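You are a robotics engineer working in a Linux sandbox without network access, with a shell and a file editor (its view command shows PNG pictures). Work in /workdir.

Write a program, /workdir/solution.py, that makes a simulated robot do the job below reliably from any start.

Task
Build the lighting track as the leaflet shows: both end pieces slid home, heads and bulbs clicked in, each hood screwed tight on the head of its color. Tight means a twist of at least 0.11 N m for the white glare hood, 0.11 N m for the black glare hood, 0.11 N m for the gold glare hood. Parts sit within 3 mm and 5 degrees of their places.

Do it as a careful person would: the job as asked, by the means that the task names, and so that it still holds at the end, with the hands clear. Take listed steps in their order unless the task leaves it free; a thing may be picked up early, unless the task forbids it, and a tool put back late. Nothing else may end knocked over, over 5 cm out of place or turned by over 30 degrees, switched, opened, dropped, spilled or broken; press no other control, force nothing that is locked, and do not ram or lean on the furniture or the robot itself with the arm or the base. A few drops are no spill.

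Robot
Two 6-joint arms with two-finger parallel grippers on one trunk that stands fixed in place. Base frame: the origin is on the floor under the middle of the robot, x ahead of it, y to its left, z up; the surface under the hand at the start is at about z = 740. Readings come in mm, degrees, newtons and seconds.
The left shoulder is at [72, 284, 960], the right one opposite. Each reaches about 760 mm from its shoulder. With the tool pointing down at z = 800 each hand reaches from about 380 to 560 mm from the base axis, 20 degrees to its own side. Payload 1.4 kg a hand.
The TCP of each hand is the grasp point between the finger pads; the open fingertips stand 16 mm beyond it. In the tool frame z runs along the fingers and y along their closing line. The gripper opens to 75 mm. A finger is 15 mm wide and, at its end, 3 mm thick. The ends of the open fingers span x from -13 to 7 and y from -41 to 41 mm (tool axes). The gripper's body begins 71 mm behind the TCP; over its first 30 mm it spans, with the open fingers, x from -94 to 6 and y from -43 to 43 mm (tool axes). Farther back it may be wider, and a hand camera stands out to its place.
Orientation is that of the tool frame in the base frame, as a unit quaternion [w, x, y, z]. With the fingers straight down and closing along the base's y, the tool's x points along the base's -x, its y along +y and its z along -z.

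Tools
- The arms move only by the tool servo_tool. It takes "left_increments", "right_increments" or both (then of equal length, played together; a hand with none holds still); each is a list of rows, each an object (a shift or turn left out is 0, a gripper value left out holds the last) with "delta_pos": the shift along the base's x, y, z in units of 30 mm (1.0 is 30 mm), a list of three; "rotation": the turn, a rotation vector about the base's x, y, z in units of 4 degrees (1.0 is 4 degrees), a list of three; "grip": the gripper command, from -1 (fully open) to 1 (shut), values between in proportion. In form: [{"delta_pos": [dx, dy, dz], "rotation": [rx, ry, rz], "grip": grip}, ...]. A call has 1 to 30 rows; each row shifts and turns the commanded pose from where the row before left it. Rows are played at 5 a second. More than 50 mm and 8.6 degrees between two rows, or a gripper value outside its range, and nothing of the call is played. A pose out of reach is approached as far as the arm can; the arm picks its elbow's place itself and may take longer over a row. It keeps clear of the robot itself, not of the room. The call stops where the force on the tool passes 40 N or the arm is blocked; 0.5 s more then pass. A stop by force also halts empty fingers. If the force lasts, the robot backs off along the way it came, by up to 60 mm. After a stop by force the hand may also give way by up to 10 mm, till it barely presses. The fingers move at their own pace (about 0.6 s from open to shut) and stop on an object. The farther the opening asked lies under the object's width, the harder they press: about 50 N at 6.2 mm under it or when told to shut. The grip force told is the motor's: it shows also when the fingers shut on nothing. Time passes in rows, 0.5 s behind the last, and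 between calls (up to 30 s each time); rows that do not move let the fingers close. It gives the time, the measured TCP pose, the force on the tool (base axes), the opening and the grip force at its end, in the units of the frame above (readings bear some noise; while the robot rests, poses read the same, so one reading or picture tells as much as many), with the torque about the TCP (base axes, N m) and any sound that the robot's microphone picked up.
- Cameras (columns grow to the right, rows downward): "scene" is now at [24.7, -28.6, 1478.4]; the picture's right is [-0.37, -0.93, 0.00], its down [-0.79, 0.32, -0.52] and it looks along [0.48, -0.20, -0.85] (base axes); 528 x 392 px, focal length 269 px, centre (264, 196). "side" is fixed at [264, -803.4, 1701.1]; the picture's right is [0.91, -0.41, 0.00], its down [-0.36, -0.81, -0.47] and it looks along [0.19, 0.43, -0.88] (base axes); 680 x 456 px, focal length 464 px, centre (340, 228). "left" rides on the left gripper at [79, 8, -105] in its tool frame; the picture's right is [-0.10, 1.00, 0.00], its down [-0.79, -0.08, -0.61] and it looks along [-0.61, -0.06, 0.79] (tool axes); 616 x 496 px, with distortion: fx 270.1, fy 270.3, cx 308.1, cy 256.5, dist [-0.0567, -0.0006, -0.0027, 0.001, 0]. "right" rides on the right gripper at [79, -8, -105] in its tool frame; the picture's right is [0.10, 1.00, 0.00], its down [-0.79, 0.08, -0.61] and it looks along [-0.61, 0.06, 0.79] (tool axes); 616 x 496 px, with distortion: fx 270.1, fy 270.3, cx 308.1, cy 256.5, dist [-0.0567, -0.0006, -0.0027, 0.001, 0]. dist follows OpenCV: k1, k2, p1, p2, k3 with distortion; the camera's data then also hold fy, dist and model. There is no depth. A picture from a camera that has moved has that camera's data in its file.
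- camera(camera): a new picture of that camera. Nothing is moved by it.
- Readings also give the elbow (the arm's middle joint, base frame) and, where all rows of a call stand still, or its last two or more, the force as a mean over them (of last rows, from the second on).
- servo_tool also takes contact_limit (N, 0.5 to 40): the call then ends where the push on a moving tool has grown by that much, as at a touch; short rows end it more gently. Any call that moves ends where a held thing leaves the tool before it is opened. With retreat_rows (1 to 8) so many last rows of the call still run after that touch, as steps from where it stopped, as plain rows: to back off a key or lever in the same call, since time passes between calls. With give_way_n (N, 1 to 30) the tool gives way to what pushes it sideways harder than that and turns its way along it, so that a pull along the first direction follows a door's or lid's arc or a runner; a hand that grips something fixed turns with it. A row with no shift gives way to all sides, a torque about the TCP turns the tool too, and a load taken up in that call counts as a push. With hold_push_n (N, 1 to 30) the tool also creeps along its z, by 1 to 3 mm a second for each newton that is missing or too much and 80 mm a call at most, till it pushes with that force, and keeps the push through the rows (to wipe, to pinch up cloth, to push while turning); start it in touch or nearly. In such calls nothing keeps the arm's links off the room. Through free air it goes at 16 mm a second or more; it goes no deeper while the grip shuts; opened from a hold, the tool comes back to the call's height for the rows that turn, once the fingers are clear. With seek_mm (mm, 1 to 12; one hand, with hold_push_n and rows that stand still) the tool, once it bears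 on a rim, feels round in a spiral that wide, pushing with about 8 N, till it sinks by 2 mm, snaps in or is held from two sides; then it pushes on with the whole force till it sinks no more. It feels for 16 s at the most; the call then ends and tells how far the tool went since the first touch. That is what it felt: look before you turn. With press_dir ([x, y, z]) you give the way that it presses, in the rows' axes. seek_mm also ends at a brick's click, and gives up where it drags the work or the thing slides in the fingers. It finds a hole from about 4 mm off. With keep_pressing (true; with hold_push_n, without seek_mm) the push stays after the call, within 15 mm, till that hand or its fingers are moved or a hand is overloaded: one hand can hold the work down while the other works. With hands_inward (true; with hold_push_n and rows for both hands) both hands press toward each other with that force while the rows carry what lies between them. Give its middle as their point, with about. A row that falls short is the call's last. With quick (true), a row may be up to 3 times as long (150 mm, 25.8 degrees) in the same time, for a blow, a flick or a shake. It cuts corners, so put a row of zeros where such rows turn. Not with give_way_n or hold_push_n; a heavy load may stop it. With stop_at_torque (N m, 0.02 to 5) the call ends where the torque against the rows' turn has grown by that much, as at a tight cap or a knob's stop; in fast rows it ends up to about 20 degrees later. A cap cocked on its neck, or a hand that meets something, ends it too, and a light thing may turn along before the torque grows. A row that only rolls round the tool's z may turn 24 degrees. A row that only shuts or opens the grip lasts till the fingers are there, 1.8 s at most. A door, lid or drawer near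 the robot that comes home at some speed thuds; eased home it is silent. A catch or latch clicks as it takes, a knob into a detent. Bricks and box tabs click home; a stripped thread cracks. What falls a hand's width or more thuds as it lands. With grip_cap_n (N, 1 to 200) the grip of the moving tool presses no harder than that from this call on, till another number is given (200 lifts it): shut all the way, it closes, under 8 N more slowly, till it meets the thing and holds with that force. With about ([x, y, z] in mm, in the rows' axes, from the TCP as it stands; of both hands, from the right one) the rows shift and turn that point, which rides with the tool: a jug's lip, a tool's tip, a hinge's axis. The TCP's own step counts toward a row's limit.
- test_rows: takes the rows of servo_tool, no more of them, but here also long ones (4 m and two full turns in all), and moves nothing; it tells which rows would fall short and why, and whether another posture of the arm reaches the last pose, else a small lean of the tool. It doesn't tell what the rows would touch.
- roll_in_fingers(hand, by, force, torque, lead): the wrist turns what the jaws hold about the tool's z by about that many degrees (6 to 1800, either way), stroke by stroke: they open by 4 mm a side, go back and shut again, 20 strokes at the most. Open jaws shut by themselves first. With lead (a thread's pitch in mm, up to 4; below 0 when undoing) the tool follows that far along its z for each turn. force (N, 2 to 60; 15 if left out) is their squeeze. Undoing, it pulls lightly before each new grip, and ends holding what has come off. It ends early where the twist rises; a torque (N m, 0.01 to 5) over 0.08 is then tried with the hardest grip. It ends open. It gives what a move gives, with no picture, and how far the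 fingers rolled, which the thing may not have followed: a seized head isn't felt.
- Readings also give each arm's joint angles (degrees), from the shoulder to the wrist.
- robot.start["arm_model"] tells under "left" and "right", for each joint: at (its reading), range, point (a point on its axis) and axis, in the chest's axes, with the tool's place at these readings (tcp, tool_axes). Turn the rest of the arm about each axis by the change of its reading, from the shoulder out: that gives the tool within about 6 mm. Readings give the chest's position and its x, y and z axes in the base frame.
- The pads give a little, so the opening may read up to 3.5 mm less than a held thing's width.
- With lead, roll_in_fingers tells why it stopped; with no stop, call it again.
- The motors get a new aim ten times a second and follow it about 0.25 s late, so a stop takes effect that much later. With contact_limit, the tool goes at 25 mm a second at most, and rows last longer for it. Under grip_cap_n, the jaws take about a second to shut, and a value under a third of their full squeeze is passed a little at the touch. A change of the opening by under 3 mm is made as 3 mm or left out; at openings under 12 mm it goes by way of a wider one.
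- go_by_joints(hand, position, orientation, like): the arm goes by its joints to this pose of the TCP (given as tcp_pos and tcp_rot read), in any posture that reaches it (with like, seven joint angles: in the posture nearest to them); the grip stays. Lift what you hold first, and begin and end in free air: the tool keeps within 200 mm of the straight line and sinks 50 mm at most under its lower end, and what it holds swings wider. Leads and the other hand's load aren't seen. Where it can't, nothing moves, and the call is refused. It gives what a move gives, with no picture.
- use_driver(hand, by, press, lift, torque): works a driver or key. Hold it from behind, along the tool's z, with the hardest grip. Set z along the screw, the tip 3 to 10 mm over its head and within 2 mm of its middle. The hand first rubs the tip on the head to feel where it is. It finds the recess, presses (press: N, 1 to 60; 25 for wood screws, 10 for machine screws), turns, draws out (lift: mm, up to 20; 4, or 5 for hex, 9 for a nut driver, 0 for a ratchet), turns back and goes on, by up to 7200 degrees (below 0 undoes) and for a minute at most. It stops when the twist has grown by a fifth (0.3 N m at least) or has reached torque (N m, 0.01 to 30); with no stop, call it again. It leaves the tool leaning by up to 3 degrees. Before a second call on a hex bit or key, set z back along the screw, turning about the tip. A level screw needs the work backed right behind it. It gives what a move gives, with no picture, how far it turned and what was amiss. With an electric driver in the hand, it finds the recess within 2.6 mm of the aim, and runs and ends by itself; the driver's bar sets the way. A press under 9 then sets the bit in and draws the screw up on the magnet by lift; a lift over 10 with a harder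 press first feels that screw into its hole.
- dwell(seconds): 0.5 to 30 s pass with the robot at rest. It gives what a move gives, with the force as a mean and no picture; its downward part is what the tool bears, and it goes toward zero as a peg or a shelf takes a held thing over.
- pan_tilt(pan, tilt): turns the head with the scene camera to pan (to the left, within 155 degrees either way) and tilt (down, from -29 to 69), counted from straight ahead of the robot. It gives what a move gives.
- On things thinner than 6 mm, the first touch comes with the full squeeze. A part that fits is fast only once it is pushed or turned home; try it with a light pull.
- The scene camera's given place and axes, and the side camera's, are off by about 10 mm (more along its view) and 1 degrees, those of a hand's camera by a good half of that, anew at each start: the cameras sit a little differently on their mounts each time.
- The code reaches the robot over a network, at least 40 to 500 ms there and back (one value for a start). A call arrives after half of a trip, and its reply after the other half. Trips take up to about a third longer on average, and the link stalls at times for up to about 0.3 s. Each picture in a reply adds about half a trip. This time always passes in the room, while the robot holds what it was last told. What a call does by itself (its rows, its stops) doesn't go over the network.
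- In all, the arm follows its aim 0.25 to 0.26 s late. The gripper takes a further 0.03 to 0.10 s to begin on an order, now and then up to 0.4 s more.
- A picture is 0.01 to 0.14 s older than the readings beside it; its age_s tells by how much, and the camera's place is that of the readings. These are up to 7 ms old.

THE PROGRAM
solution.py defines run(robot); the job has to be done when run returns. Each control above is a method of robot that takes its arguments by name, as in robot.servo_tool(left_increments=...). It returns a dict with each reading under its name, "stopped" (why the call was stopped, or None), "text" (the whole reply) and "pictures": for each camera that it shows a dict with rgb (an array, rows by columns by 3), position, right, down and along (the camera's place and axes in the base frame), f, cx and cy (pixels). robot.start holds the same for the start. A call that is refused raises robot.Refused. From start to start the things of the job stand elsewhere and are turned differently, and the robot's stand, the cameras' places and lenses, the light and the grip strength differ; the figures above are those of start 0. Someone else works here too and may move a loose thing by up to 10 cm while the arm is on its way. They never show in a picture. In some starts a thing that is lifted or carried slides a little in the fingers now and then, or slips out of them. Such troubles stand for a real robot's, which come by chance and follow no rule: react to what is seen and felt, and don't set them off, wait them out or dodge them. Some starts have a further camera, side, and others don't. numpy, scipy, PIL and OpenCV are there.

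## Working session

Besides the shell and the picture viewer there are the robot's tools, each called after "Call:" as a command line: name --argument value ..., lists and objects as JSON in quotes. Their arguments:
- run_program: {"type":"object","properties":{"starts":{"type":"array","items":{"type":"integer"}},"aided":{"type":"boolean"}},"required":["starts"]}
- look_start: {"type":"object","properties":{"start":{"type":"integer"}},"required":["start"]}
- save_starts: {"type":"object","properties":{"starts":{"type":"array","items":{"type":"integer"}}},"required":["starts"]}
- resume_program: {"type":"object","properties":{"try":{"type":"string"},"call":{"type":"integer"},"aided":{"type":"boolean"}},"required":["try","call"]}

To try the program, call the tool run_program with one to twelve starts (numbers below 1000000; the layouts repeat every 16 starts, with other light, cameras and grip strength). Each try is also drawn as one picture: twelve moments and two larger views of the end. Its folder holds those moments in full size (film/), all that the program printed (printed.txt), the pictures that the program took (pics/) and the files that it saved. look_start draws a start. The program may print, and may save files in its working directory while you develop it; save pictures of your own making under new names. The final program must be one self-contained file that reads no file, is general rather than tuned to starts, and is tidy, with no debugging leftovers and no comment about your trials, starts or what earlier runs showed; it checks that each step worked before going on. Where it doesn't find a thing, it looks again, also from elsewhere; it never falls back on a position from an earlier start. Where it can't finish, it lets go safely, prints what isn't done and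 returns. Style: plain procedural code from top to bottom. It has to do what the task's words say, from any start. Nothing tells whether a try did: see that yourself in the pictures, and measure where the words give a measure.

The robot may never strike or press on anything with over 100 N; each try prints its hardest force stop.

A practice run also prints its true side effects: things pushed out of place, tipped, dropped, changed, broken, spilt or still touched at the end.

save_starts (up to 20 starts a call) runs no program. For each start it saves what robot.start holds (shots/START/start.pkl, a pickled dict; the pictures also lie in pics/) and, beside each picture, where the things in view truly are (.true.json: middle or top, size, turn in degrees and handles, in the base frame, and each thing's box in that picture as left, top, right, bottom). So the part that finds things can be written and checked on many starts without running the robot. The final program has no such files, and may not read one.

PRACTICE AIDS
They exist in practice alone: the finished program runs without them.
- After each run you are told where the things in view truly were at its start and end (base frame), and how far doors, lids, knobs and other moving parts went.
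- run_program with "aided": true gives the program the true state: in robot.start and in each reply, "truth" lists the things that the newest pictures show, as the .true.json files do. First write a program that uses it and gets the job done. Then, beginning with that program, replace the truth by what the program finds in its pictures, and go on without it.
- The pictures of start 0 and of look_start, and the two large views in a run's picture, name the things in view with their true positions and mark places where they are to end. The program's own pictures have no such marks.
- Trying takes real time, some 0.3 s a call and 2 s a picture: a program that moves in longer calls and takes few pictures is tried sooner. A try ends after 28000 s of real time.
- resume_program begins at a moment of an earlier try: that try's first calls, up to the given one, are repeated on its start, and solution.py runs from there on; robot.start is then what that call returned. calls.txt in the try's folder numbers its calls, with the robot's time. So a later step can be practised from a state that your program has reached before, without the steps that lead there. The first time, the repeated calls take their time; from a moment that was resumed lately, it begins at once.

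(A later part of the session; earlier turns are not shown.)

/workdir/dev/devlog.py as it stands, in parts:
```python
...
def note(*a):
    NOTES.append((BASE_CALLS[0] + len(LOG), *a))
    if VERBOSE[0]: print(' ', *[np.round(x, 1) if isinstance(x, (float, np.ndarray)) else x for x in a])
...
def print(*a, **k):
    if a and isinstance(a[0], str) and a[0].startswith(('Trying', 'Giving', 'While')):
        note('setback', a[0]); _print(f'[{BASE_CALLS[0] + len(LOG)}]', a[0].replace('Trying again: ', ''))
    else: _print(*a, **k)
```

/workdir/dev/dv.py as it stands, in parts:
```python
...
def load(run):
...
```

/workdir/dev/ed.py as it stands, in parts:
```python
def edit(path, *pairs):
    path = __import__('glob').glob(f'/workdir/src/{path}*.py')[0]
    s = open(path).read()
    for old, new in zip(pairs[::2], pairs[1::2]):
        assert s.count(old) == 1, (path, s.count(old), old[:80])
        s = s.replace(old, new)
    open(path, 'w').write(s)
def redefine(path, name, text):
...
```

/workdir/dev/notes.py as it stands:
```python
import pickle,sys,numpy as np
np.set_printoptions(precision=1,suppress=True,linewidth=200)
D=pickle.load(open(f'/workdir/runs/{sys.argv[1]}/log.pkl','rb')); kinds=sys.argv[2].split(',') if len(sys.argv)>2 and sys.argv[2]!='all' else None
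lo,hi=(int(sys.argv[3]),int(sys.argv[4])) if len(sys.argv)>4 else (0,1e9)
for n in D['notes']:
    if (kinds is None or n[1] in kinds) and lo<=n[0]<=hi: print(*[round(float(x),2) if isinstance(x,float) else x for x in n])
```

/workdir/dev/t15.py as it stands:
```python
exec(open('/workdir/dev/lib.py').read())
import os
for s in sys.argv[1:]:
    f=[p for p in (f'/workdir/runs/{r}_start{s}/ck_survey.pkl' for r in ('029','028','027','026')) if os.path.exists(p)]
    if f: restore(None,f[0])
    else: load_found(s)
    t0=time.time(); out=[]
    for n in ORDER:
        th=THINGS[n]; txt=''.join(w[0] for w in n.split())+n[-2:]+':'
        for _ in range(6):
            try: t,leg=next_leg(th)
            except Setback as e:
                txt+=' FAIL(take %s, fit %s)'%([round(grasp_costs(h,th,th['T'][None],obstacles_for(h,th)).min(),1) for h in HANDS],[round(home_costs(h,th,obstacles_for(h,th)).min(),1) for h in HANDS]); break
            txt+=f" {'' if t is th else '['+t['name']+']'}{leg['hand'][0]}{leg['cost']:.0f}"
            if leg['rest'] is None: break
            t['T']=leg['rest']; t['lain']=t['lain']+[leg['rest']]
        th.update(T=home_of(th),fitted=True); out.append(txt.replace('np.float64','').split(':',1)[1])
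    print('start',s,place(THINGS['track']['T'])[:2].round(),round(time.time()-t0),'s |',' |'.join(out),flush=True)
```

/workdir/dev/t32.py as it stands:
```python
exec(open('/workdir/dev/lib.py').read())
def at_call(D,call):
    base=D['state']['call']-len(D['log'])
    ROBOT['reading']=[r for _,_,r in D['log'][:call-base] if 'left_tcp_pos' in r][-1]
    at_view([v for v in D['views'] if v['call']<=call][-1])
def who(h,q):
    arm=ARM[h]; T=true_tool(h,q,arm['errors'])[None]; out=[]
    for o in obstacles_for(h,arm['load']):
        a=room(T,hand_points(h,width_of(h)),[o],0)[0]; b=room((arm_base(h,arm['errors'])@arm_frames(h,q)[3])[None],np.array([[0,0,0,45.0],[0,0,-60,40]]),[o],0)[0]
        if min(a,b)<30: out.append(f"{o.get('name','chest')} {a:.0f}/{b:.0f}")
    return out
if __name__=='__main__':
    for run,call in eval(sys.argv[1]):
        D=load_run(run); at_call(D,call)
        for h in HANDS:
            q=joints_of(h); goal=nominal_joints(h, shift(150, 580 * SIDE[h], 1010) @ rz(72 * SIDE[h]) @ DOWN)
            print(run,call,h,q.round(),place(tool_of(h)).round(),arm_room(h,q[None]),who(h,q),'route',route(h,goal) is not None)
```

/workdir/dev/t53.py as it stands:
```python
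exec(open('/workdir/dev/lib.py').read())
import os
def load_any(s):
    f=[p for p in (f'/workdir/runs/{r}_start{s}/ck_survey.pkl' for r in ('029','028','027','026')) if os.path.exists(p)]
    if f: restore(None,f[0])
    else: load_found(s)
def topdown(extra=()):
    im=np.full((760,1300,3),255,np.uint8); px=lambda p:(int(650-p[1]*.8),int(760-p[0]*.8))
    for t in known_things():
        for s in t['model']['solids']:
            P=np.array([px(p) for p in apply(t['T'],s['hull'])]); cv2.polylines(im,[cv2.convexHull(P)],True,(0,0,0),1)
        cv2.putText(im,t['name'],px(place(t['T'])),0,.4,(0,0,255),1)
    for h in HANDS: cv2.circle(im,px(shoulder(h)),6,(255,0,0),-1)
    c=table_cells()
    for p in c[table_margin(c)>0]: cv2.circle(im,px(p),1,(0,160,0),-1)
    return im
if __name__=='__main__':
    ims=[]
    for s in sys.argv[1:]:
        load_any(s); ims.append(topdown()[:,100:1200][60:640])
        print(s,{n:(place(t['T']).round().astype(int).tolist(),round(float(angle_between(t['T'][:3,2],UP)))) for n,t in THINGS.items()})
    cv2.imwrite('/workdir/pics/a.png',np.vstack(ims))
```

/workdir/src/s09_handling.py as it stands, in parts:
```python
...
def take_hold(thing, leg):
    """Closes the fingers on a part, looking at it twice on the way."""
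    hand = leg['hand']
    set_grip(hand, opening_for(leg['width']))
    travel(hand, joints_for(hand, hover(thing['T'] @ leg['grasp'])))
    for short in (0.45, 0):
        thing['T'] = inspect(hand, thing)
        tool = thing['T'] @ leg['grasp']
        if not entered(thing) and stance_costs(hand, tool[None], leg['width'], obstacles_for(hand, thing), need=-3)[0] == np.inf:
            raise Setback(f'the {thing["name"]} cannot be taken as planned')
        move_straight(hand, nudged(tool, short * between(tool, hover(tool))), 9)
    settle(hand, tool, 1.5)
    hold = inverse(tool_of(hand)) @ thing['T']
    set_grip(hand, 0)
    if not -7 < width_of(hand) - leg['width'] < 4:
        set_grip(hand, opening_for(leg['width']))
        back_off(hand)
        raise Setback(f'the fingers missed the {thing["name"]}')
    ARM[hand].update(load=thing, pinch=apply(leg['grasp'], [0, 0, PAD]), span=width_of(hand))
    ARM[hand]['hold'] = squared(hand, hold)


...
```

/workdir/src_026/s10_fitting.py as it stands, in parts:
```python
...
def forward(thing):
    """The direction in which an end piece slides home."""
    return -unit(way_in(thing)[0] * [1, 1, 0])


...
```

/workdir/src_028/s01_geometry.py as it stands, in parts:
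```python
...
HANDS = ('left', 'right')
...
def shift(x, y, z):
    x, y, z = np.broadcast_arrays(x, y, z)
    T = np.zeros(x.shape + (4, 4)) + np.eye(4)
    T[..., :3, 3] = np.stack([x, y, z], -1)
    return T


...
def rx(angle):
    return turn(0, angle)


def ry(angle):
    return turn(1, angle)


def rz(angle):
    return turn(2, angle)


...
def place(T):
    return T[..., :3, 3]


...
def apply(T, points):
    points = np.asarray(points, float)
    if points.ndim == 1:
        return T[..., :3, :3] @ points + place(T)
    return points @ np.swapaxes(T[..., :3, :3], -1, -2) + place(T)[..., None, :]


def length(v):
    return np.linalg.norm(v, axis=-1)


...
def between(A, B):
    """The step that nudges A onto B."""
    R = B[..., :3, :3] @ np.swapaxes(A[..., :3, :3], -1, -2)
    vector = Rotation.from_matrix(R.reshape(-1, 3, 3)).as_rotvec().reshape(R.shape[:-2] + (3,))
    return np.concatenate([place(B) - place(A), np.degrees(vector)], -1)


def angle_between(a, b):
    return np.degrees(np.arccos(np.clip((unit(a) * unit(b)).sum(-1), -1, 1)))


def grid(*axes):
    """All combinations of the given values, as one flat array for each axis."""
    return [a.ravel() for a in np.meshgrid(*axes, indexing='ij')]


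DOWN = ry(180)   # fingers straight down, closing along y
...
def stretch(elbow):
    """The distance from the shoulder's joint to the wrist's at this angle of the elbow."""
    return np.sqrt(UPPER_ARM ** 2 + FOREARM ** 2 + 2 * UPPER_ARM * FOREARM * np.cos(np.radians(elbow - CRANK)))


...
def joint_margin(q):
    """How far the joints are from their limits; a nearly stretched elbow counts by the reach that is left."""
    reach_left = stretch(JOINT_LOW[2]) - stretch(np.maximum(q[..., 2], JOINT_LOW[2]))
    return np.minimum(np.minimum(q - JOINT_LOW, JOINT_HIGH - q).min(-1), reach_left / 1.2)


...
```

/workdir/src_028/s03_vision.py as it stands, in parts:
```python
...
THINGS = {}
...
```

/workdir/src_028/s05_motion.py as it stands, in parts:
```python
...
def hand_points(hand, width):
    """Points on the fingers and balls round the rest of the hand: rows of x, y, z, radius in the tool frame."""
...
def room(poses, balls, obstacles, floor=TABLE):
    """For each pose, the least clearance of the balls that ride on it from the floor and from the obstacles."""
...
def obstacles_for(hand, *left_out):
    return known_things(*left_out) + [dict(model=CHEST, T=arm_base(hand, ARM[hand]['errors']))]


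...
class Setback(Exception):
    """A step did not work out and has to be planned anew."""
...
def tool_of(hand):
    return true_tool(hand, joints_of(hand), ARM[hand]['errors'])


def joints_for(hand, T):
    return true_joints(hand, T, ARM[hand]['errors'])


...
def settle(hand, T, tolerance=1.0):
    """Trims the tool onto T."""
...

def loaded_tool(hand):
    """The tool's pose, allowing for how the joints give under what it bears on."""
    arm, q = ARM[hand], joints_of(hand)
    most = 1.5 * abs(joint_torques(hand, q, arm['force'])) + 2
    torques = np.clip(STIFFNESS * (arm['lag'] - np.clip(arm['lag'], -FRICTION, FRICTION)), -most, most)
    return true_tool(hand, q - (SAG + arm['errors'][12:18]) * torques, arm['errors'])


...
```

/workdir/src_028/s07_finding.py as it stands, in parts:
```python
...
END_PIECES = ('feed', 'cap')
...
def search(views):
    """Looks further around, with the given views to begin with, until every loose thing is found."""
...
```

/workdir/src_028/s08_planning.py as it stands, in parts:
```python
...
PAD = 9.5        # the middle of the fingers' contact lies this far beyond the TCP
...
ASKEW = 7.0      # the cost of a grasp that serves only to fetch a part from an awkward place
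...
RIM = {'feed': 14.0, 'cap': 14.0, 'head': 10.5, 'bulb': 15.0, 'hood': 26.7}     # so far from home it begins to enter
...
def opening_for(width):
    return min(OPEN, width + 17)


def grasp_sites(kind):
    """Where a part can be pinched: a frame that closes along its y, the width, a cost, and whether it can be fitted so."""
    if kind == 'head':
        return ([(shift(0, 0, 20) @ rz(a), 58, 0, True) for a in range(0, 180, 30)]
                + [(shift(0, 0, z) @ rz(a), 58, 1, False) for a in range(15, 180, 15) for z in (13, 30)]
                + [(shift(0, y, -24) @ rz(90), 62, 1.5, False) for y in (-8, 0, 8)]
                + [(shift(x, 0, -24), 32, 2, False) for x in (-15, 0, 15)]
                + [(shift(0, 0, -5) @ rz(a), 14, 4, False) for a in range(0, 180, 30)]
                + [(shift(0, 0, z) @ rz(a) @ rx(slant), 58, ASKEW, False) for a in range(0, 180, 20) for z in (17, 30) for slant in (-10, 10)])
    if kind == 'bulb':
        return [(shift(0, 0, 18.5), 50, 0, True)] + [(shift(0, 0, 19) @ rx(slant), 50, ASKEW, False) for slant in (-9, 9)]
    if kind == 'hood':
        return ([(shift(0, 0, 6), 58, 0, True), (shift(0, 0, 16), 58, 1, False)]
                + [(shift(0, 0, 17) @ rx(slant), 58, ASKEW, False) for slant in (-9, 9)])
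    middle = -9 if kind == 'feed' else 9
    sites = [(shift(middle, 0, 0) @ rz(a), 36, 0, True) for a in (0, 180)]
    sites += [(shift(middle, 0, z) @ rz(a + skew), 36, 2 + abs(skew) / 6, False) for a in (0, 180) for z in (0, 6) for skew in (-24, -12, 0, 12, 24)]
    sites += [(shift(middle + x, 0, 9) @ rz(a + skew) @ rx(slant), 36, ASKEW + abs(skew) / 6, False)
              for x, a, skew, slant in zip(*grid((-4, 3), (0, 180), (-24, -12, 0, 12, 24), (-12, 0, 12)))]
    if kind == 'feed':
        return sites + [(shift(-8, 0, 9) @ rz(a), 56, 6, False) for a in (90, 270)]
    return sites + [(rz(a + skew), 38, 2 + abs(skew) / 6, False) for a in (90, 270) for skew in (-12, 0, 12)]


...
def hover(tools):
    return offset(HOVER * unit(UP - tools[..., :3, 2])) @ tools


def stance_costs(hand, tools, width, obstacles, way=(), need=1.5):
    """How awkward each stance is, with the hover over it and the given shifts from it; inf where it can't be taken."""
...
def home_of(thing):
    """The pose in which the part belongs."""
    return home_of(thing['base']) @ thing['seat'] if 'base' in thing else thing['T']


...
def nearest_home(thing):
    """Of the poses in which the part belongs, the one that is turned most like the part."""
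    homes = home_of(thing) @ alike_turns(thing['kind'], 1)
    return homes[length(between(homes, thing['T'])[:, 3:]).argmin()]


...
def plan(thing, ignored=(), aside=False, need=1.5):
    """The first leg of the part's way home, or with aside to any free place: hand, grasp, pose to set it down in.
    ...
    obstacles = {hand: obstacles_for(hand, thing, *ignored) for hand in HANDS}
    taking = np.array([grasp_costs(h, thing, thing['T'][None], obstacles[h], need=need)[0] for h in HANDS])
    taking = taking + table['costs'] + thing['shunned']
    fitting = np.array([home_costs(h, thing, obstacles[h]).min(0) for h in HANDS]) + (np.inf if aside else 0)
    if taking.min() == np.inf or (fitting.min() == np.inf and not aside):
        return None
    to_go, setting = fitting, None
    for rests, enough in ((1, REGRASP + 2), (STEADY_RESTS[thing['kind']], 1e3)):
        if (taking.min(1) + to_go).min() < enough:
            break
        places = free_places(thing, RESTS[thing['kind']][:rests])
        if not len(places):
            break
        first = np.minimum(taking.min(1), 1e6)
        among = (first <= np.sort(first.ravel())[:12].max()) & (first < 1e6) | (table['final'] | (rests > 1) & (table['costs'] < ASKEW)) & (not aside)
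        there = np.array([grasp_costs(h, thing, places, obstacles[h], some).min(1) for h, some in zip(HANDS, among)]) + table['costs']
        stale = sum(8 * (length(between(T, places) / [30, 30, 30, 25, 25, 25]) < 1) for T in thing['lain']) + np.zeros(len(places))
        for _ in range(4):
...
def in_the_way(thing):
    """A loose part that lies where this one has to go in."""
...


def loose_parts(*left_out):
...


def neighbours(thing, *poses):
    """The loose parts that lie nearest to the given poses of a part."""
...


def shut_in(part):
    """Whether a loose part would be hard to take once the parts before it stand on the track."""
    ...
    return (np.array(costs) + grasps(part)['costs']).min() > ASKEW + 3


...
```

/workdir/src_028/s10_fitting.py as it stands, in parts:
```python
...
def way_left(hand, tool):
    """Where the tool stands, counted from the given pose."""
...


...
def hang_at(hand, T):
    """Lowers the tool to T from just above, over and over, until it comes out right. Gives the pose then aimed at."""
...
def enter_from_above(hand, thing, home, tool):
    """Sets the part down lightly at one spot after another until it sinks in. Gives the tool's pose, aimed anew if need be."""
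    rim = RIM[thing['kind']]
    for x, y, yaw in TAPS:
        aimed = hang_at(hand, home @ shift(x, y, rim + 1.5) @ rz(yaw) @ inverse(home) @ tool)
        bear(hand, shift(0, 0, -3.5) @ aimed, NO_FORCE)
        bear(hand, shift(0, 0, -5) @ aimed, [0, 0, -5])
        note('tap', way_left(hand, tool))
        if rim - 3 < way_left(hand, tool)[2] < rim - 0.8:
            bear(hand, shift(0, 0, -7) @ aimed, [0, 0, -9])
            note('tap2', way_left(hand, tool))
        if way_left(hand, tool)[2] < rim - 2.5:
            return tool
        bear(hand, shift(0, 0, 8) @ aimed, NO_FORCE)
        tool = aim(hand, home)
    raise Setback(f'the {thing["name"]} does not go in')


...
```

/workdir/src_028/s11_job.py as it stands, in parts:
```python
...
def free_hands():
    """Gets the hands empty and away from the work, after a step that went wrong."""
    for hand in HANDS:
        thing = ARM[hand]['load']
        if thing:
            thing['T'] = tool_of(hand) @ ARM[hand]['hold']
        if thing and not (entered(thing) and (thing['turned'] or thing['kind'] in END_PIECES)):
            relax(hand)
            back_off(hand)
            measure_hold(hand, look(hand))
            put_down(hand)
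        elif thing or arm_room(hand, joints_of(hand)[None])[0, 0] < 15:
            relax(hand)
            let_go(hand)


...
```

```bash
cd /workdir
export OMP_NUM_THREADS=1; python dev/t53.py 25 8 | cut -c1-900; python dev/t15.py 25 8; python dev/notes.py 028_start25 leg,setback,inspect | head -20
```

```text
25 {'track': ([403, 351, 740], 0), 'leaflet': ([730, 346, 873], 64), 'head block': ([515, 587, 751], 0), 'bulb block': ([499, 215, 751], 0), 'power feed': ([493, 777, 753], 0), 'end cap': ([500, 20, 753], 0), 'white head': ([517, 405, 766], 74), 'bulb 1': ([293, 497, 766], 0), 'white hood': ([597, 164, 763], 0), 'black head': ([603, 568, 770], 74), 'bulb 2': ([586, 311, 766], 0), 'black hood': ([229, 148, 763], 0), 'gold head': ([303, 722, 766], 74), 'bulb 3': ([247, 250, 766], 0), 'gold hood': ([525, -152, 763], 0)}
8 {'track': ([577, 7, 740], 0), 'leaflet': ([905, -45, 873], 64), 'head block': ([686, 273, 752], 0), 'bulb block': ([668, -132, 752], 0), 'power feed': ([420, 455, 754], 0), 'end cap': ([758, -115, 753], 2), 'white head': ([491, 189, 765], 74), 'bulb 1': ([520, -196, 765], 0), 'white hood': ([459, -347, 762], 0), 'black head': ([493, 326, 766], 74), 'bulb 2': ([523, 52, 766], 1), 'black hood': ([719, 39, 760], 0), 'gold head': ([573, 274, 776], 72), 'bulb 3': ([777, -377, 768], 1), 'gold hood': ([512, -487, 761], 0)}
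start 25 [403. 351.] 22 s |  l31 l1 | l1 | l8 l1 | l8 l1 | l2 | l0 | l0 | l0 | l0 | l0 | l2
start 8 [577.   7.] 21 s |  [gold head]l5 l1 | [bulb 1]r5 r40 r1 | [black hood]l24 l6 | l1 | r1 | l1 | l1 | r4 | r5 | l2 | r2
38 leg power feed left 30.59 True 51.04
43 inspect power feed 0.96 0.86 [ 0.8 -2.5  0.5  0.  -0.  -0.1]
45 inspect power feed 0.8 0.87 [ 3.2  0.4  3.2  0.3 -0.5  0.5]
53 setback Trying again: the fingers missed the power feed.
53 leg power feed left 32.04 True 51.56
56 inspect power feed 0.07 -0.57 [ 3.3  7.4  2.8  0.1  0.8 -0.6]
56 setback Trying again: the power feed is not where it was.
61 setback Trying again: no way to take the power feed to its place.
61 setback Trying again: no way to take the power feed to its place.
61 setback Trying again: no way to take the power feed to its place.
61 setback Trying again: no way to take the power feed to its place.
61 setback Trying again: no way to take the power feed to its place.
61 setback Trying again: no way to take the power feed to its place.
61 setback Trying again: no way to take the power feed to its place.
61 setback Trying again: no way to take the power feed to its place.
61 setback Trying again: no way to take the power feed to its place.
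61 setback Trying again: no way to take the power feed to its place.
61 setback Giving up: the power feed could not be fitted.
```

View /workdir/pics/a.png

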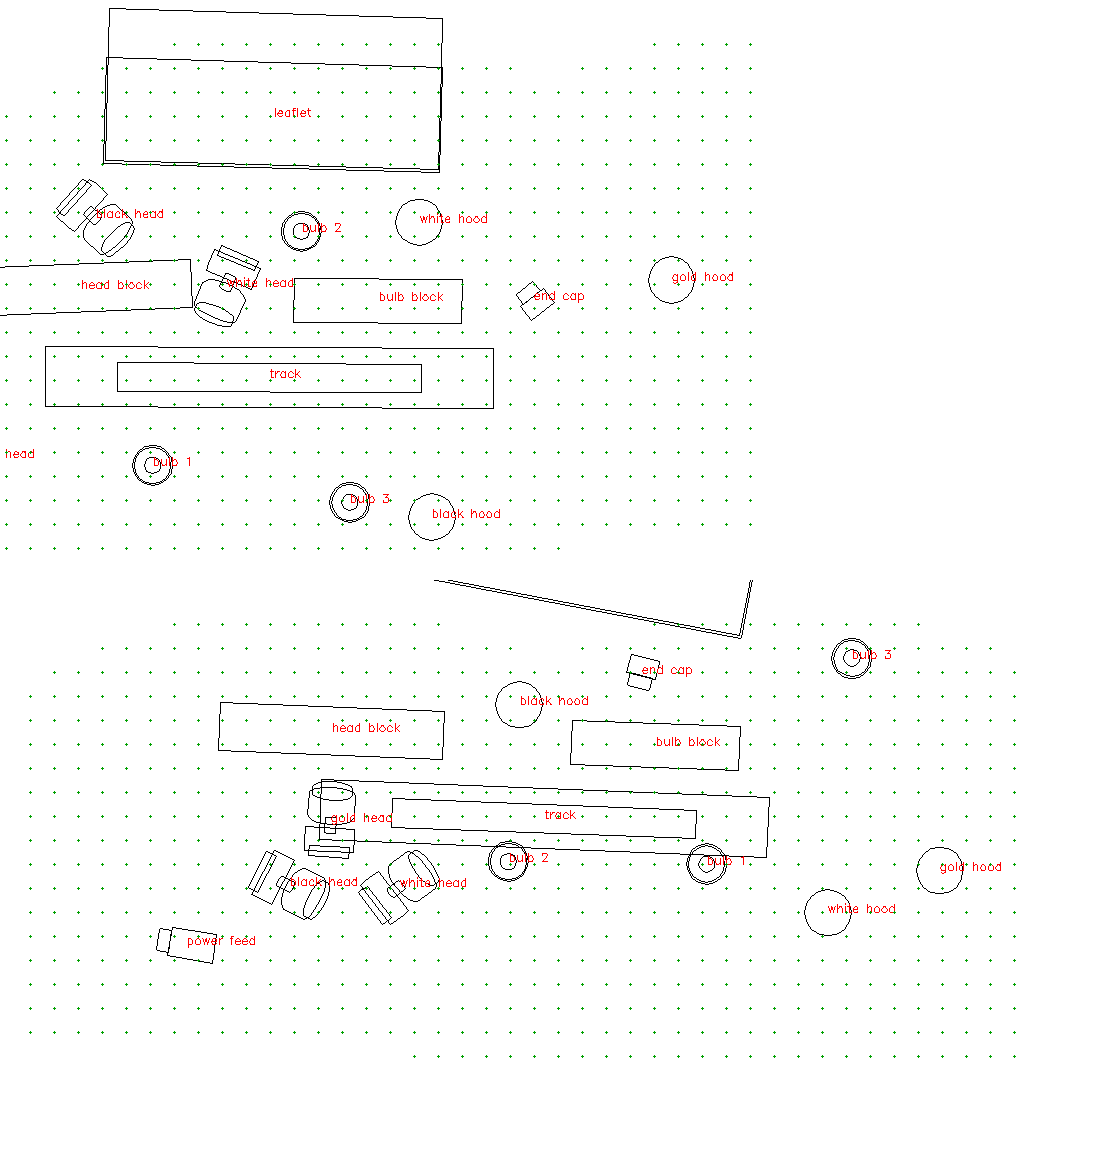

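```bash
cd /workdir; export OMP_NUM_THREADS=1; cat dev/t27.py; python dev/t27.py 028_start25 44 53; cat dev/t58.py; python dev/notes.py 027_start9 leg,setback,inspect | head -12
```

```text
exec(open('/workdir/dev/lib.py').read())
D=load_run(sys.argv[1]); lo,hi=int(sys.argv[2]),int(sys.argv[3]); base=D['state']['call']-len(D['log'])
np.set_printoptions(precision=1)
for i,(n,kw,r) in enumerate(D['log']):
    c=base+i+1
    if lo<=c<=hi and n=='servo_tool':
        h='left' if 'left_increments' in kw else 'right'; ROBOT['reading']=r; rows=kw[h+'_increments']
        d=np.sum([np.r_[np.array(x.get('delta_pos',[0,0,0]))*30,np.array(x.get('rotation',[0,0,0]))*4] for x in rows],0)
        print(c,h[0],len(rows),'q',joints_of(h),'tool',place(tool_of(h)),'cmd',d,'F',np.round(r[h+'_contact_force']),(r['stopped'] or '')[:60],r.get('heard') or '')
print({h:ARM[h]['errors'][6:12] for h in HANDS})
44 l 8 q [-57.2  76.   35.   31.9  52.1 -57.2] tool [465.5 779.5 792. ] cmd [ 14.5   0.6 -27.2   0.3   0.3   0.9] F [1. 2. 1.]  
46 l 7 q [-56.2  79.7  33.2  28.8  52.7 -54.9] tool [476.7 777.2 768.8] cmd [ 11.9  -1.8 -23.8  -0.4  -0.4   0.9] F [-6. -9.  2.]  
47 l 5 q [-56.2  79.4  34.2  28.5  53.2 -54.6] tool [474.9 775.7 765.4] cmd [-0.9 -0.4  4.3 -0.2  0.3  0.2] F [ 5.  8. -4.]  
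48 l 6 q [-56.3  79.5  32.7  28.4  52.8 -54.6] tool [477.4 781.3 774. ] cmd [ 2.   1.3  3.7  0.5 -0.9 -1.1] F [3. 5. 0.]  
49 l 5 q [-56.2  79.4  34.2  28.3  53.  -54.7] tool [475.5 776.1 766.2] cmd [-2.3 -1.2 -4.2 -0.1  1.2  0.4] F [-2. -3. -2.]  
50 l 6 q [-56.3  80.3  29.9  30.4  53.  -54.8] tool [478.5 783.  778.8] cmd [ 2.   1.   6.3 -0.  -1.  -0.6] F [ -6. -10.   2.]  
51 l 1 q [-56.3  80.6  29.9  30.4  52.1 -54.9] tool [479.2 780.7 776.4] cmd [0 0 0 0 0 0] F [ 3.  5. -1.]  
52 l 1 q [-56.4  80.7  29.8  30.5  52.1 -55. ] tool [478.7 781.2 776.3] cmd [0 0 0 0 0 0] F [ 0. -0.  1.]  
53 l 10 q [-58.3  69.7  41.4  32.3  51.6 -56.8] tool [451.2 776.9 818. ] cmd [-26.4  -4.5  47.1  -0.9   0.6   0.1] F [ 1. -1. -3.]  
{'left': array([ 0.1, -0.3,  0.7, -0.6, -0.4,  0.2]), 'right': array([ 0.1, -1. ,  1. , -0.5,  1.2,  6.3])}
exec(open('/workdir/dev/t32.py').read().split("if __name__")[0])
for run,call,name,h in eval(sys.argv[1]):
    D=load_run(run); at_call(D,call); v=[v for v in D['views'] if v['call']<=call][-1]; look=lambda h:v; th=THINGS[name]; th['T']=inspect(h,th)
    G=inverse(th['T'])@tool_of(h); w=width_of(h); print(run,call,'w',w,'site',apply(G,[0,0,PAD]).round(1),'closing',G[:3,1].round(2),'z',G[:3,2].round(2),'x',G[:3,0].round(2))
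    for s in (1,-1): print('   ',apply(G,[[6.6,s*18,16],[-5,s*18,16],[6.6,s*18,0],[-18,s*18,0]]).round(0).tolist())
    print([n for n in D['notes'] if n[1]=='leg' and n[0]<call][-1])
45 leg gold head left 5.08 True 9.0
62 leg power feed left 25.36 True 55.0
81 leg power feed left 6.96 True 0.0
100 leg power feed left 0.98 False 0.0
149 setback Trying again: the power feed does not enter the track.
159 leg power feed left 0.98 False 0.0
216 setback Trying again: the power feed does not enter the track.
226 leg power feed left 0.98 False 0.0
274 leg end cap left 1.07 False 0.0
310 leg white head left 8.26 False 45.31
434 setback Trying again: the white head does not go in.
444 leg white head left 1.88 False 19.0
```

```bash
cd /workdir; export OMP_NUM_THREADS=1; cat > dev/t61.py <<'E'
exec(open('/workdir/dev/t53.py').read().split("if __name__")[0])
for s,name,skip in (('25','power feed',[]),('25','power feed',['gold head']),('8','end cap',['bulb 1'])):
    load_any(s); th=THINGS[name]; kind=th['kind']; print(s,name,skip,'yaw',np.degrees(np.arctan2(th['T'][1,0],th['T'][0,0])).round())
    middle=-9 if kind=='feed' else 9; out=[]
    itself=[dict(model=th['model'],T=np.eye(4))]
    for along in (0,1):
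      for z in (3,5,7,9):
        for slant in (0,6,9,12):
          for skew in (0,12,24,32):
            best=(np.inf,)
            for a in (0,180):
              for sk in {skew,-skew}:
                for sl in {slant,-slant}:
                  for x in (-4,3) if not along else (0,):
                    w=36 if not along else 56 if kind=='feed' else 22
                    site=shift(middle+x,0,z)@rz(a+90*along+sk)@rx(sl)
                    tools=site@ry(np.arange(-75,76,2.5))@DOWN@shift(0,0,-PAD)
                    tools=tools[room(tools,hand_points('left',w+14),itself,-1e3)>0]
                    if not len(tools): continue
                    for h in HANDS:
                        c=stance_costs(h,th['T']@tools,w,obstacles_for(h,th,*[THINGS[n] for n in skip]))
                        if c.min()<best[0]: best=(c.min(),h,angle_between((th['T']@tools)[c.argmin(),:3,2],[0,0,-1]))
            if best[0]<np.inf: out.append(f"{'L' if along else 'W'} z{z} sl{slant} sk{skew}: {best[0]:.1f}{best[1][0]}{best[2]:.0f}")
    print(' | '.join(out))
E
python dev/t61.py
```

```text
25 power feed [] yaw -18.0
W z5 sl12 sk12: 5.3l53 | W z7 sl12 sk12: 4.3l53 | W z9 sl12 sk12: 3.6l53 | W z9 sl12 sk24: 5.1l44 | L z5 sl0 sk32: 2.0l43 | L z5 sl6 sk24: 2.1l45 | L z5 sl6 sk32: 4.5l43 | L z5 sl9 sk24: 3.1l46 | L z5 sl9 sk32: 6.3l43 | L z7 sl0 sk32: 1.7l43 | L z7 sl6 sk24: 1.4l45 | L z7 sl6 sk32: 3.6l43 | L z7 sl9 sk0: 2.1l43 | L z7 sl9 sk12: 2.0l43 | L z7 sl9 sk24: 2.1l46 | L z7 sl9 sk32: 5.2l43 | L z7 sl12 sk0: 3.0l44 | L z7 sl12 sk12: 3.0l44 | L z7 sl12 sk24: 3.1l46 | L z9 sl0 sk24: 1.0l45 | L z9 sl0 sk32: 1.6l43 | L z9 sl6 sk0: 1.1l45 | L z9 sl6 sk12: 1.1l45 | L z9 sl6 sk24: 1.1l45 | L z9 sl6 sk32: 1.3l43 | L z9 sl9 sk0: 1.4l43 | L z9 sl9 sk12: 1.4l43 | L z9 sl9 sk24: 1.5l46 | L z9 sl9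 sk32: 4.4l43 | L z9 sl12 sk0: 2.0l44 | L z9 sl12 sk12: 2.0l44 | L z9 sl12 sk24: 2.1l46
25 power feed ['gold head'] yaw -18.0
W z3 sl6 sk24: 2.9l53 | W z3 sl9 sk24: 3.6l51 | W z5 sl6 sk24: 2.1l53 | W z5 sl9 sk24: 2.6l51 | W z5 sl12 sk12: 5.3l53 | W z5 sl12 sk24: 3.2l49 | W z7 sl0 sk24: 6.1l55 | W z7 sl6 sk24: 1.6l53 | W z7 sl9 sk24: 1.8l51 | W z7 sl12 sk12: 4.3l53 | W z7 sl12 sk24: 2.2l49 | W z9 sl0 sk24: 4.9l55 | W z9 sl6 sk24: 1.4l53 | W z9 sl9 sk24: 1.4l51 | W z9 sl9 sk32: 6.4l55 | W z9 sl12 sk12: 3.6l53 | W z9 sl12 sk24: 1.6l49 | L z3 sl6 sk32: 3.2l45 | L z5 sl0 sk32: 1.2l45 | L z5 sl6 sk24: 2.1l45 | L z5 sl6 sk32: 2.1l45 | L z5 sl9 sk24: 3.1l46 | L z5 sl9 sk32: 3.3l48 | L z7 sl0 sk32: 1.2l45 | L z7 sl6 sk24: 1.4l45 | L z7 sl6 sk32: 1.5l45 | L z7 sl9 sk0: 2.1l43 | L z7 sl9 sk12: 2.0l43 | L z7 sl9 sk24: 2.1l46 | L z7 sl9 sk32: 2.3l48 | L z7 sl12 sk0: 3.0l44 | L z7 sl12 sk12: 3.0l44 | L z7 sl12 sk24: 3.1l46 | L z7 sl12 sk32: 3.2l49 | L z9 sl0 sk24: 1.0l45 | L z9 sl0 sk32: 1.0l45 | L z9 sl6 sk0: 1.1l45 | L z9 sl6 sk12: 1.1l45 | L z9 sl6 sk24: 1.1l45 | L z9 sl6 sk32: 1.1l45 | L z9 sl9 sk0: 1.4l43 | L z9 sl9 sk12: 1.4l43 | L z9 sl9 sk24: 1.5l46 | L z9 sl9 sk32: 1.6l48 | L z9 sl12 sk0: 2.0l44 | L z9 sl12 sk12: 2.0l44 | L z9 sl12 sk24: 2.1l46 | L z9 sl12 sk32: 2.2l49
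8 end cap ['bulb 1'] yaw -14.0
```

```bash
cd /workdir; export OMP_NUM_THREADS=1; cat dev/t55.py; cat > dev/t62.py <<'E'
exec(open('/workdir/dev/t53.py').read().split("if __name__")[0])
load_any('8'); th=THINGS['end cap']; THINGS['bulb 1']['T']=None
for need in (1.5,-1.5):
    leg=plan(th,need=need)
    if leg:
        G=leg['grasp']; T=th['T']@G; h=leg['hand']
        print(need,h,leg['cost'],'site',apply(G,[0,0,PAD]),'closing',G[:3,1],'z',G[:3,2],'w',leg['width'],'q',joints_for(h,T),'margin',joint_margin(joints_for(h,T)),joint_margin(joints_for(h,hover(T))),'room',room(T[None],hand_points(h,opening_for(leg['width'])),obstacles_for(h,th)), room(T[None],hand_points(h,opening_for(leg['width'])),[]))
E
python dev/t62.py; python - <<'E'
import json,glob
d=json.load(open(glob.glob('/workdir/shots/8/pics/*scene.true.json')[0]))
for t in (d if isinstance(d,list) else d['things']): print(t['name'],t.get('centre'),t.get('yaw'),t.get('tilt'))
E
```

```text
exec(open('/workdir/dev/t53.py').read().split("if __name__")[0])
def explore(name,sites,width,n=60000):
    th=THINGS[name]; R=RANDOM
    S=sites(n); tilt=R.uniform(-10,10,n); lean=R.uniform(-180,180,n); pad=R.uniform(9.5,13,n)
    G=S@rx(tilt)@ry(lean)@DOWN@shift(0,0,-pad); T=th['T']@G
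    ok=angle_between(T[:,:3,2],[0,0,-1])<70; T,G,tilt,pad,S=T[ok],G[ok],tilt[ok],pad[ok],S[ok]
    for h in HANDS:
        m=np.minimum(joint_margin(joints_for(h,T)),joint_margin(joints_for(h,hover(T)))); i=np.nonzero(m>2)[0]
        if not len(i): print(name,h,'unreachable',m.max().round(1)); continue
        sp=room(T[i],hand_points(h,opening_for(width)),obstacles_for(h,th)); own=room(G[i],hand_points(h,width+10),[dict(model=th['model'],T=np.eye(4))],-1e3)
        sp=np.where(own>0,sp,-99)
        for k in np.argsort(-np.minimum(sp,m[i]))[:3]:
            j=i[k]; print(name,h,'margin %.1f spare %.1f lean %.0f tilt %.0f pad %.1f camera %s'%(m[j],sp[k],angle_between(T[j,:3,2],[0,0,-1]),tilt[j],pad[j],'up' if T[j,2,0]>0 else 'down'),place(S[j]).round(),'yaw',np.degrees(np.arctan2(S[j,1,0],S[j,0,0])).round())
U=RANDOM.uniform
load_any('8'); print({h:ARM[h]['errors'][:6] for h in HANDS})
explore('end cap',lambda n:shift(U(0,16,n),0,U(0,10,n))@rz(U(-25,25,n)+180*RANDOM.integers(0,2,n)),36)
explore('end cap',lambda n:shift(U(-15,-8,n),0,U(-3,1,n))@rz(U(-25,25,n)+180*RANDOM.integers(0,2,n)),28)
explore('black hood',lambda n:shift(0,0,U(6,19,n))@rz(U(0,360,n)),58)
explore('bulb 3',lambda n:shift(0,0,U(16,21,n))@rz(U(0,360,n)),50)
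load_any('5'); THINGS['bulb block']['T']=None
explore('gold head',lambda n:shift(0,0,U(11,32,n))@rz(U(0,360,n)),58)
explore('gold head',lambda n:shift(U(-26,26,n),0,U(-30,-18,n))@rz(U(-10,10,n)+180*RANDOM.integers(0,2,n)),32)
explore('gold head',lambda n:shift(0,U(-12,12,n),U(-30,-18,n))@rz(90+U(-10,10,n)+180*RANDOM.integers(0,2,n)),62)
-1.5 right 40.356645500311714 site [5. 0. 9.] closing [-0.41  0.91  0.  ] z [ 0.75  0.33 -0.57] w 36 q [17.78 86.92 26.01  9.67 95.33  4.35] margin 1.8188716020029954 22.25015545999573 room [-1.33] [6.48]
power feed [387.0, 462.0, 753.0] 83.0 0
end cap [745.0, -94.0, 753.0] -12.0 0
white track head [469.0, 198.0, 766.0] 40.0 74
black track head [465.0, 335.0, 766.0] -24.0 74
gold track head [546.0, 287.0, 777.0] 89.0 72
spot bulb [513.0, -185.0, 765.0] 167.0 0
spot bulb [507.0, 63.0, 765.0] -32.0 0
spot bulb [776.0, -358.0, 765.0] -143.0 0
white glare hood [457.0, -340.0, 763.0] 117.0 0
black glare hood [700.0, 57.0, 763.0] 5.0 0
gold glare hood [515.0, -478.0, 763.0] -146.0 0
head block [661.0, 290.0, 751.0] -90.0 0
```

```bash
cd /workdir; export OMP_NUM_THREADS=1; cat > dev/p1.py <<'E'
exec(open('/workdir/dev/ed.py').read())
redefine('s08','entered','''
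def short_of_home(thing):
    """How far the part has to go on the last, guided stretch of its way home; inf if it is not on that stretch."""
    miss, back = between(nearest_home(thing), thing['T']), -forward(thing)
    short, slack = miss[:3] @ back, 3 if thing['kind'] == 'hood' else 1
    in_line = length(miss[:3] - short * back) < 3.5 * slack and length(miss[3:]) < 7 * slack
    return short if in_line and -4 * slack < short < RIM[thing['kind']] - 2 else np.inf


def entered(thing):
    return short_of_home(thing) < np.inf


def caught(thing):
    """Whether the part must not be lifted any more: an end piece in the track, or a hood on its thread."""
    return thing['kind'] in (*END_PIECES, 'hood') and short_of_home(thing) < 13
''')
edit('s08',
"        if (taking.min(1) + to_go).min() < enough:\n", "        if (taking.min(1) + to_go).min() < enough or caught(thing):\n",
"""    sites += [(shift(middle + x, 0, 9) @ rz(a + skew) @ rx(slant), 36, ASKEW + abs(skew) / 6, False)
              for x, a, skew, slant in zip(*grid((-4, 3), (0, 180), (-24, -12, 0, 12, 24), (-12, 0, 12)))]
    if kind == 'feed':
        return sites + [(shift(-8, 0, 9) @ rz(a), 56, 6, False) for a in (90, 270)]
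""",
"""    sites += [(shift(middle + x, 0, 9 - abs(slant) / 3) @ rz(a + skew) @ rx(slant), 36, ASKEW + abs(skew) / 6, False)
              for x, a, skew, slant in zip(*grid((-4, 3), (0, 180), (-24, -12, 0, 12, 24), (-12, -6, 0, 6, 12))) if abs(skew * slant) < 150]
    if kind == 'feed':
        return sites + [(shift(-8, 0, 9) @ rz(a + skew), 56, ASKEW + abs(skew) / 4, False) for a in (90, 270) for skew in (-24, -12, 0, 12, 24)]
""")
redefine('s08','next_leg','''
def cost_of(leg):
    return leg['cost'] if leg else np.inf


def making_room(thing, suspects, need, bar):
    """One of the suspects, or a part that shuts one in, with a leg that takes it aside for less than the bar; or None."""
    for suspect in sorted(suspects, key=lambda t: t['cleared']):
        for part in [suspect] + [t for t in neighbours(suspect, suspect['T'])[:2] if t is not thing]:
            leg = plan(part, aside=True, need=need)
            if cost_of(leg) < bar and (part is suspect or cost_of(plan(suspect, [part], aside=True, need=need)) < bar):
                part['cleared'] += 1
                return part, leg
    return None


def next_leg(thing):
    """The part to move next, so that this one gets home, and its leg."""
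    for part in loose_parts(thing) if thing['kind'] == 'head' else []:
        leg = part['cleared'] < 2 and shut_in(part) and plan(part, aside=True)
        if leg:
            part['cleared'] += 1
            return part, leg
    blocker = in_the_way(thing)
    near = neighbours(thing, thing['T'], home_of(thing))
    for need in (1.5, -1.5):
        leg = None if blocker else plan(thing, need=need)
        if cost_of(leg) < 2 * ASKEW:
            return thing, leg
        bar = cost_of(leg) - 4
        movable = [t for t in near if t['cleared'] < 2 or not leg]
        suspects = [blocker] if blocker else [t for t in movable if cost_of(plan(thing, [t], need=need)) < bar]
        if not suspects and not leg and plan(thing, near, need=need):
            suspects = near
        choice = making_room(thing, suspects, need, bar) or leg and (thing, leg)
        if choice:
            return choice
    raise Setback(f'no way to take the {thing["name"]} to its place')
''')
edit('s11',"if thing and not (entered(thing) and (thing['turned'] or thing['kind'] in END_PIECES)):","if thing and not caught(thing):")
# hang_at moves to the motion part
s=open('/workdir/src/s10_fitting.py').read()
import re
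m=re.search(r'^def hang_at\(.*?(?=\n\n\n)',s,re.S|re.M); text=m.group(0)
redefine('s10','hang_at','')
edit('s05','def loaded_tool(hand):',text+'\n\n\ndef loaded_tool(hand):')
edit('s09',"""    settle(hand, tool, 1.5)
    hold =""","""    settle(hand, tool, 1.5)
    if length(place(tool_of(hand)) - place(tool)) > 2.5:
        hang_at(hand, tool)
    note('reach', between(tool, tool_of(hand)))
    if length(place(tool_of(hand)) - place(tool)) > 4:
        raise Setback(f'the fingers do not get round the {thing["name"]}')
    hold =""")
edit('s10',"""        if rim - 3 < way_left(hand, tool)[2] < rim - 0.8:
""","""        if thing['kind'] == 'head' and rim - 3 < way_left(hand, tool)[2] < rim - 0.8:   # its tongue is a tight fit
""","""        if way_left(hand, tool)[2] < rim - 2.5:
""","""        if way_left(hand, tool)[2] < rim - (2.5 if thing['kind'] == 'head' else 3.2):
""")
E
python dev/p1.py && python dev/t15.py 25 8 16 21 22 3 4; sed -n '/^def take_hold/,/^def back_off/p' src/s09_handling.py
```

```text
start 25 [403. 351.] 28 s |  l34 l1 | l1 | l8 l1 | l8 l1 | l2 | l0 | l0 | l0 | l0 | l0 | l2
start 8 [577.   7.] 31 s |  [gold head]l5 l1 | [bulb 1]r5 r40 r1 | [black hood]l24 l6 | l1 | r1 | l1 | l1 | r4 | r5 | l2 | r2
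start 16 [ 463. -288.] 18 s |  r1 | r11 r1 | r3 | r8 r1 | l7 r1 | r2 | r0 | r0 | r1 | r2 | r2
start 21 [411. 182.] 31 s |  [black head]l5 l1 | r3 | l2 | l1 | l17 l1 | l0 | l0 | r1 | r5 l0 | r3 | l0
start 22 [471. -31.] 28 s |  l1 | r4 | r5 | l2 | l4 | r7 l1 | r1 | r0 | r2 | r0 | r0
start 3 [406.  89.] 19 s |  l1 | r1 | l2 | l7 l1 | l5 | l1 | r1 | r0 | r3 | l1 | r0
start 4 [ 406. -135.] 16 s |  r10 r3 | r1 | l3 | l2 | r3 | l1 | r0 | r0 | r1 | r0 | r0
def take_hold(thing, leg):
    """Closes the fingers on a part, looking at it twice on the way."""
    hand = leg['hand']
    set_grip(hand, opening_for(leg['width']))
    travel(hand, joints_for(hand, hover(thing['T'] @ leg['grasp'])))
    for short in (0.45, 0):
        thing['T'] = inspect(hand, thing)
        tool = thing['T'] @ leg['grasp']
        if not entered(thing) and stance_costs(hand, tool[None], leg['width'], obstacles_for(hand, thing), need=-3)[0] == np.inf:
            raise Setback(f'the {thing["name"]} cannot be taken as planned')
        move_straight(hand, nudged(tool, short * between(tool, hover(tool))), 9)
    settle(hand, tool, 1.5)
    if length(place(tool_of(hand)) - place(tool)) > 2.5:
        hang_at(hand, tool)
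    note('reach', between(tool, tool_of(hand)))
    if length(place(tool_of(hand)) - place(tool)) > 4:
        raise Setback(f'the fingers do not get round the {thing["name"]}')
    hold = inverse(tool_of(hand)) @ thing['T']
    set_grip(hand, 0)
    if not -7 < width_of(hand) - leg['width'] < 4:
        set_grip(hand, opening_for(leg['width']))
        back_off(hand)
        raise Setback(f'the fingers missed the {thing["name"]}')
    ARM[hand].update(load=thing, pinch=apply(leg['grasp'], [0, 0, PAD]), span=width_of(hand))
    ARM[hand]['hold'] = squared(hand, hold)


def back_off(hand):
```

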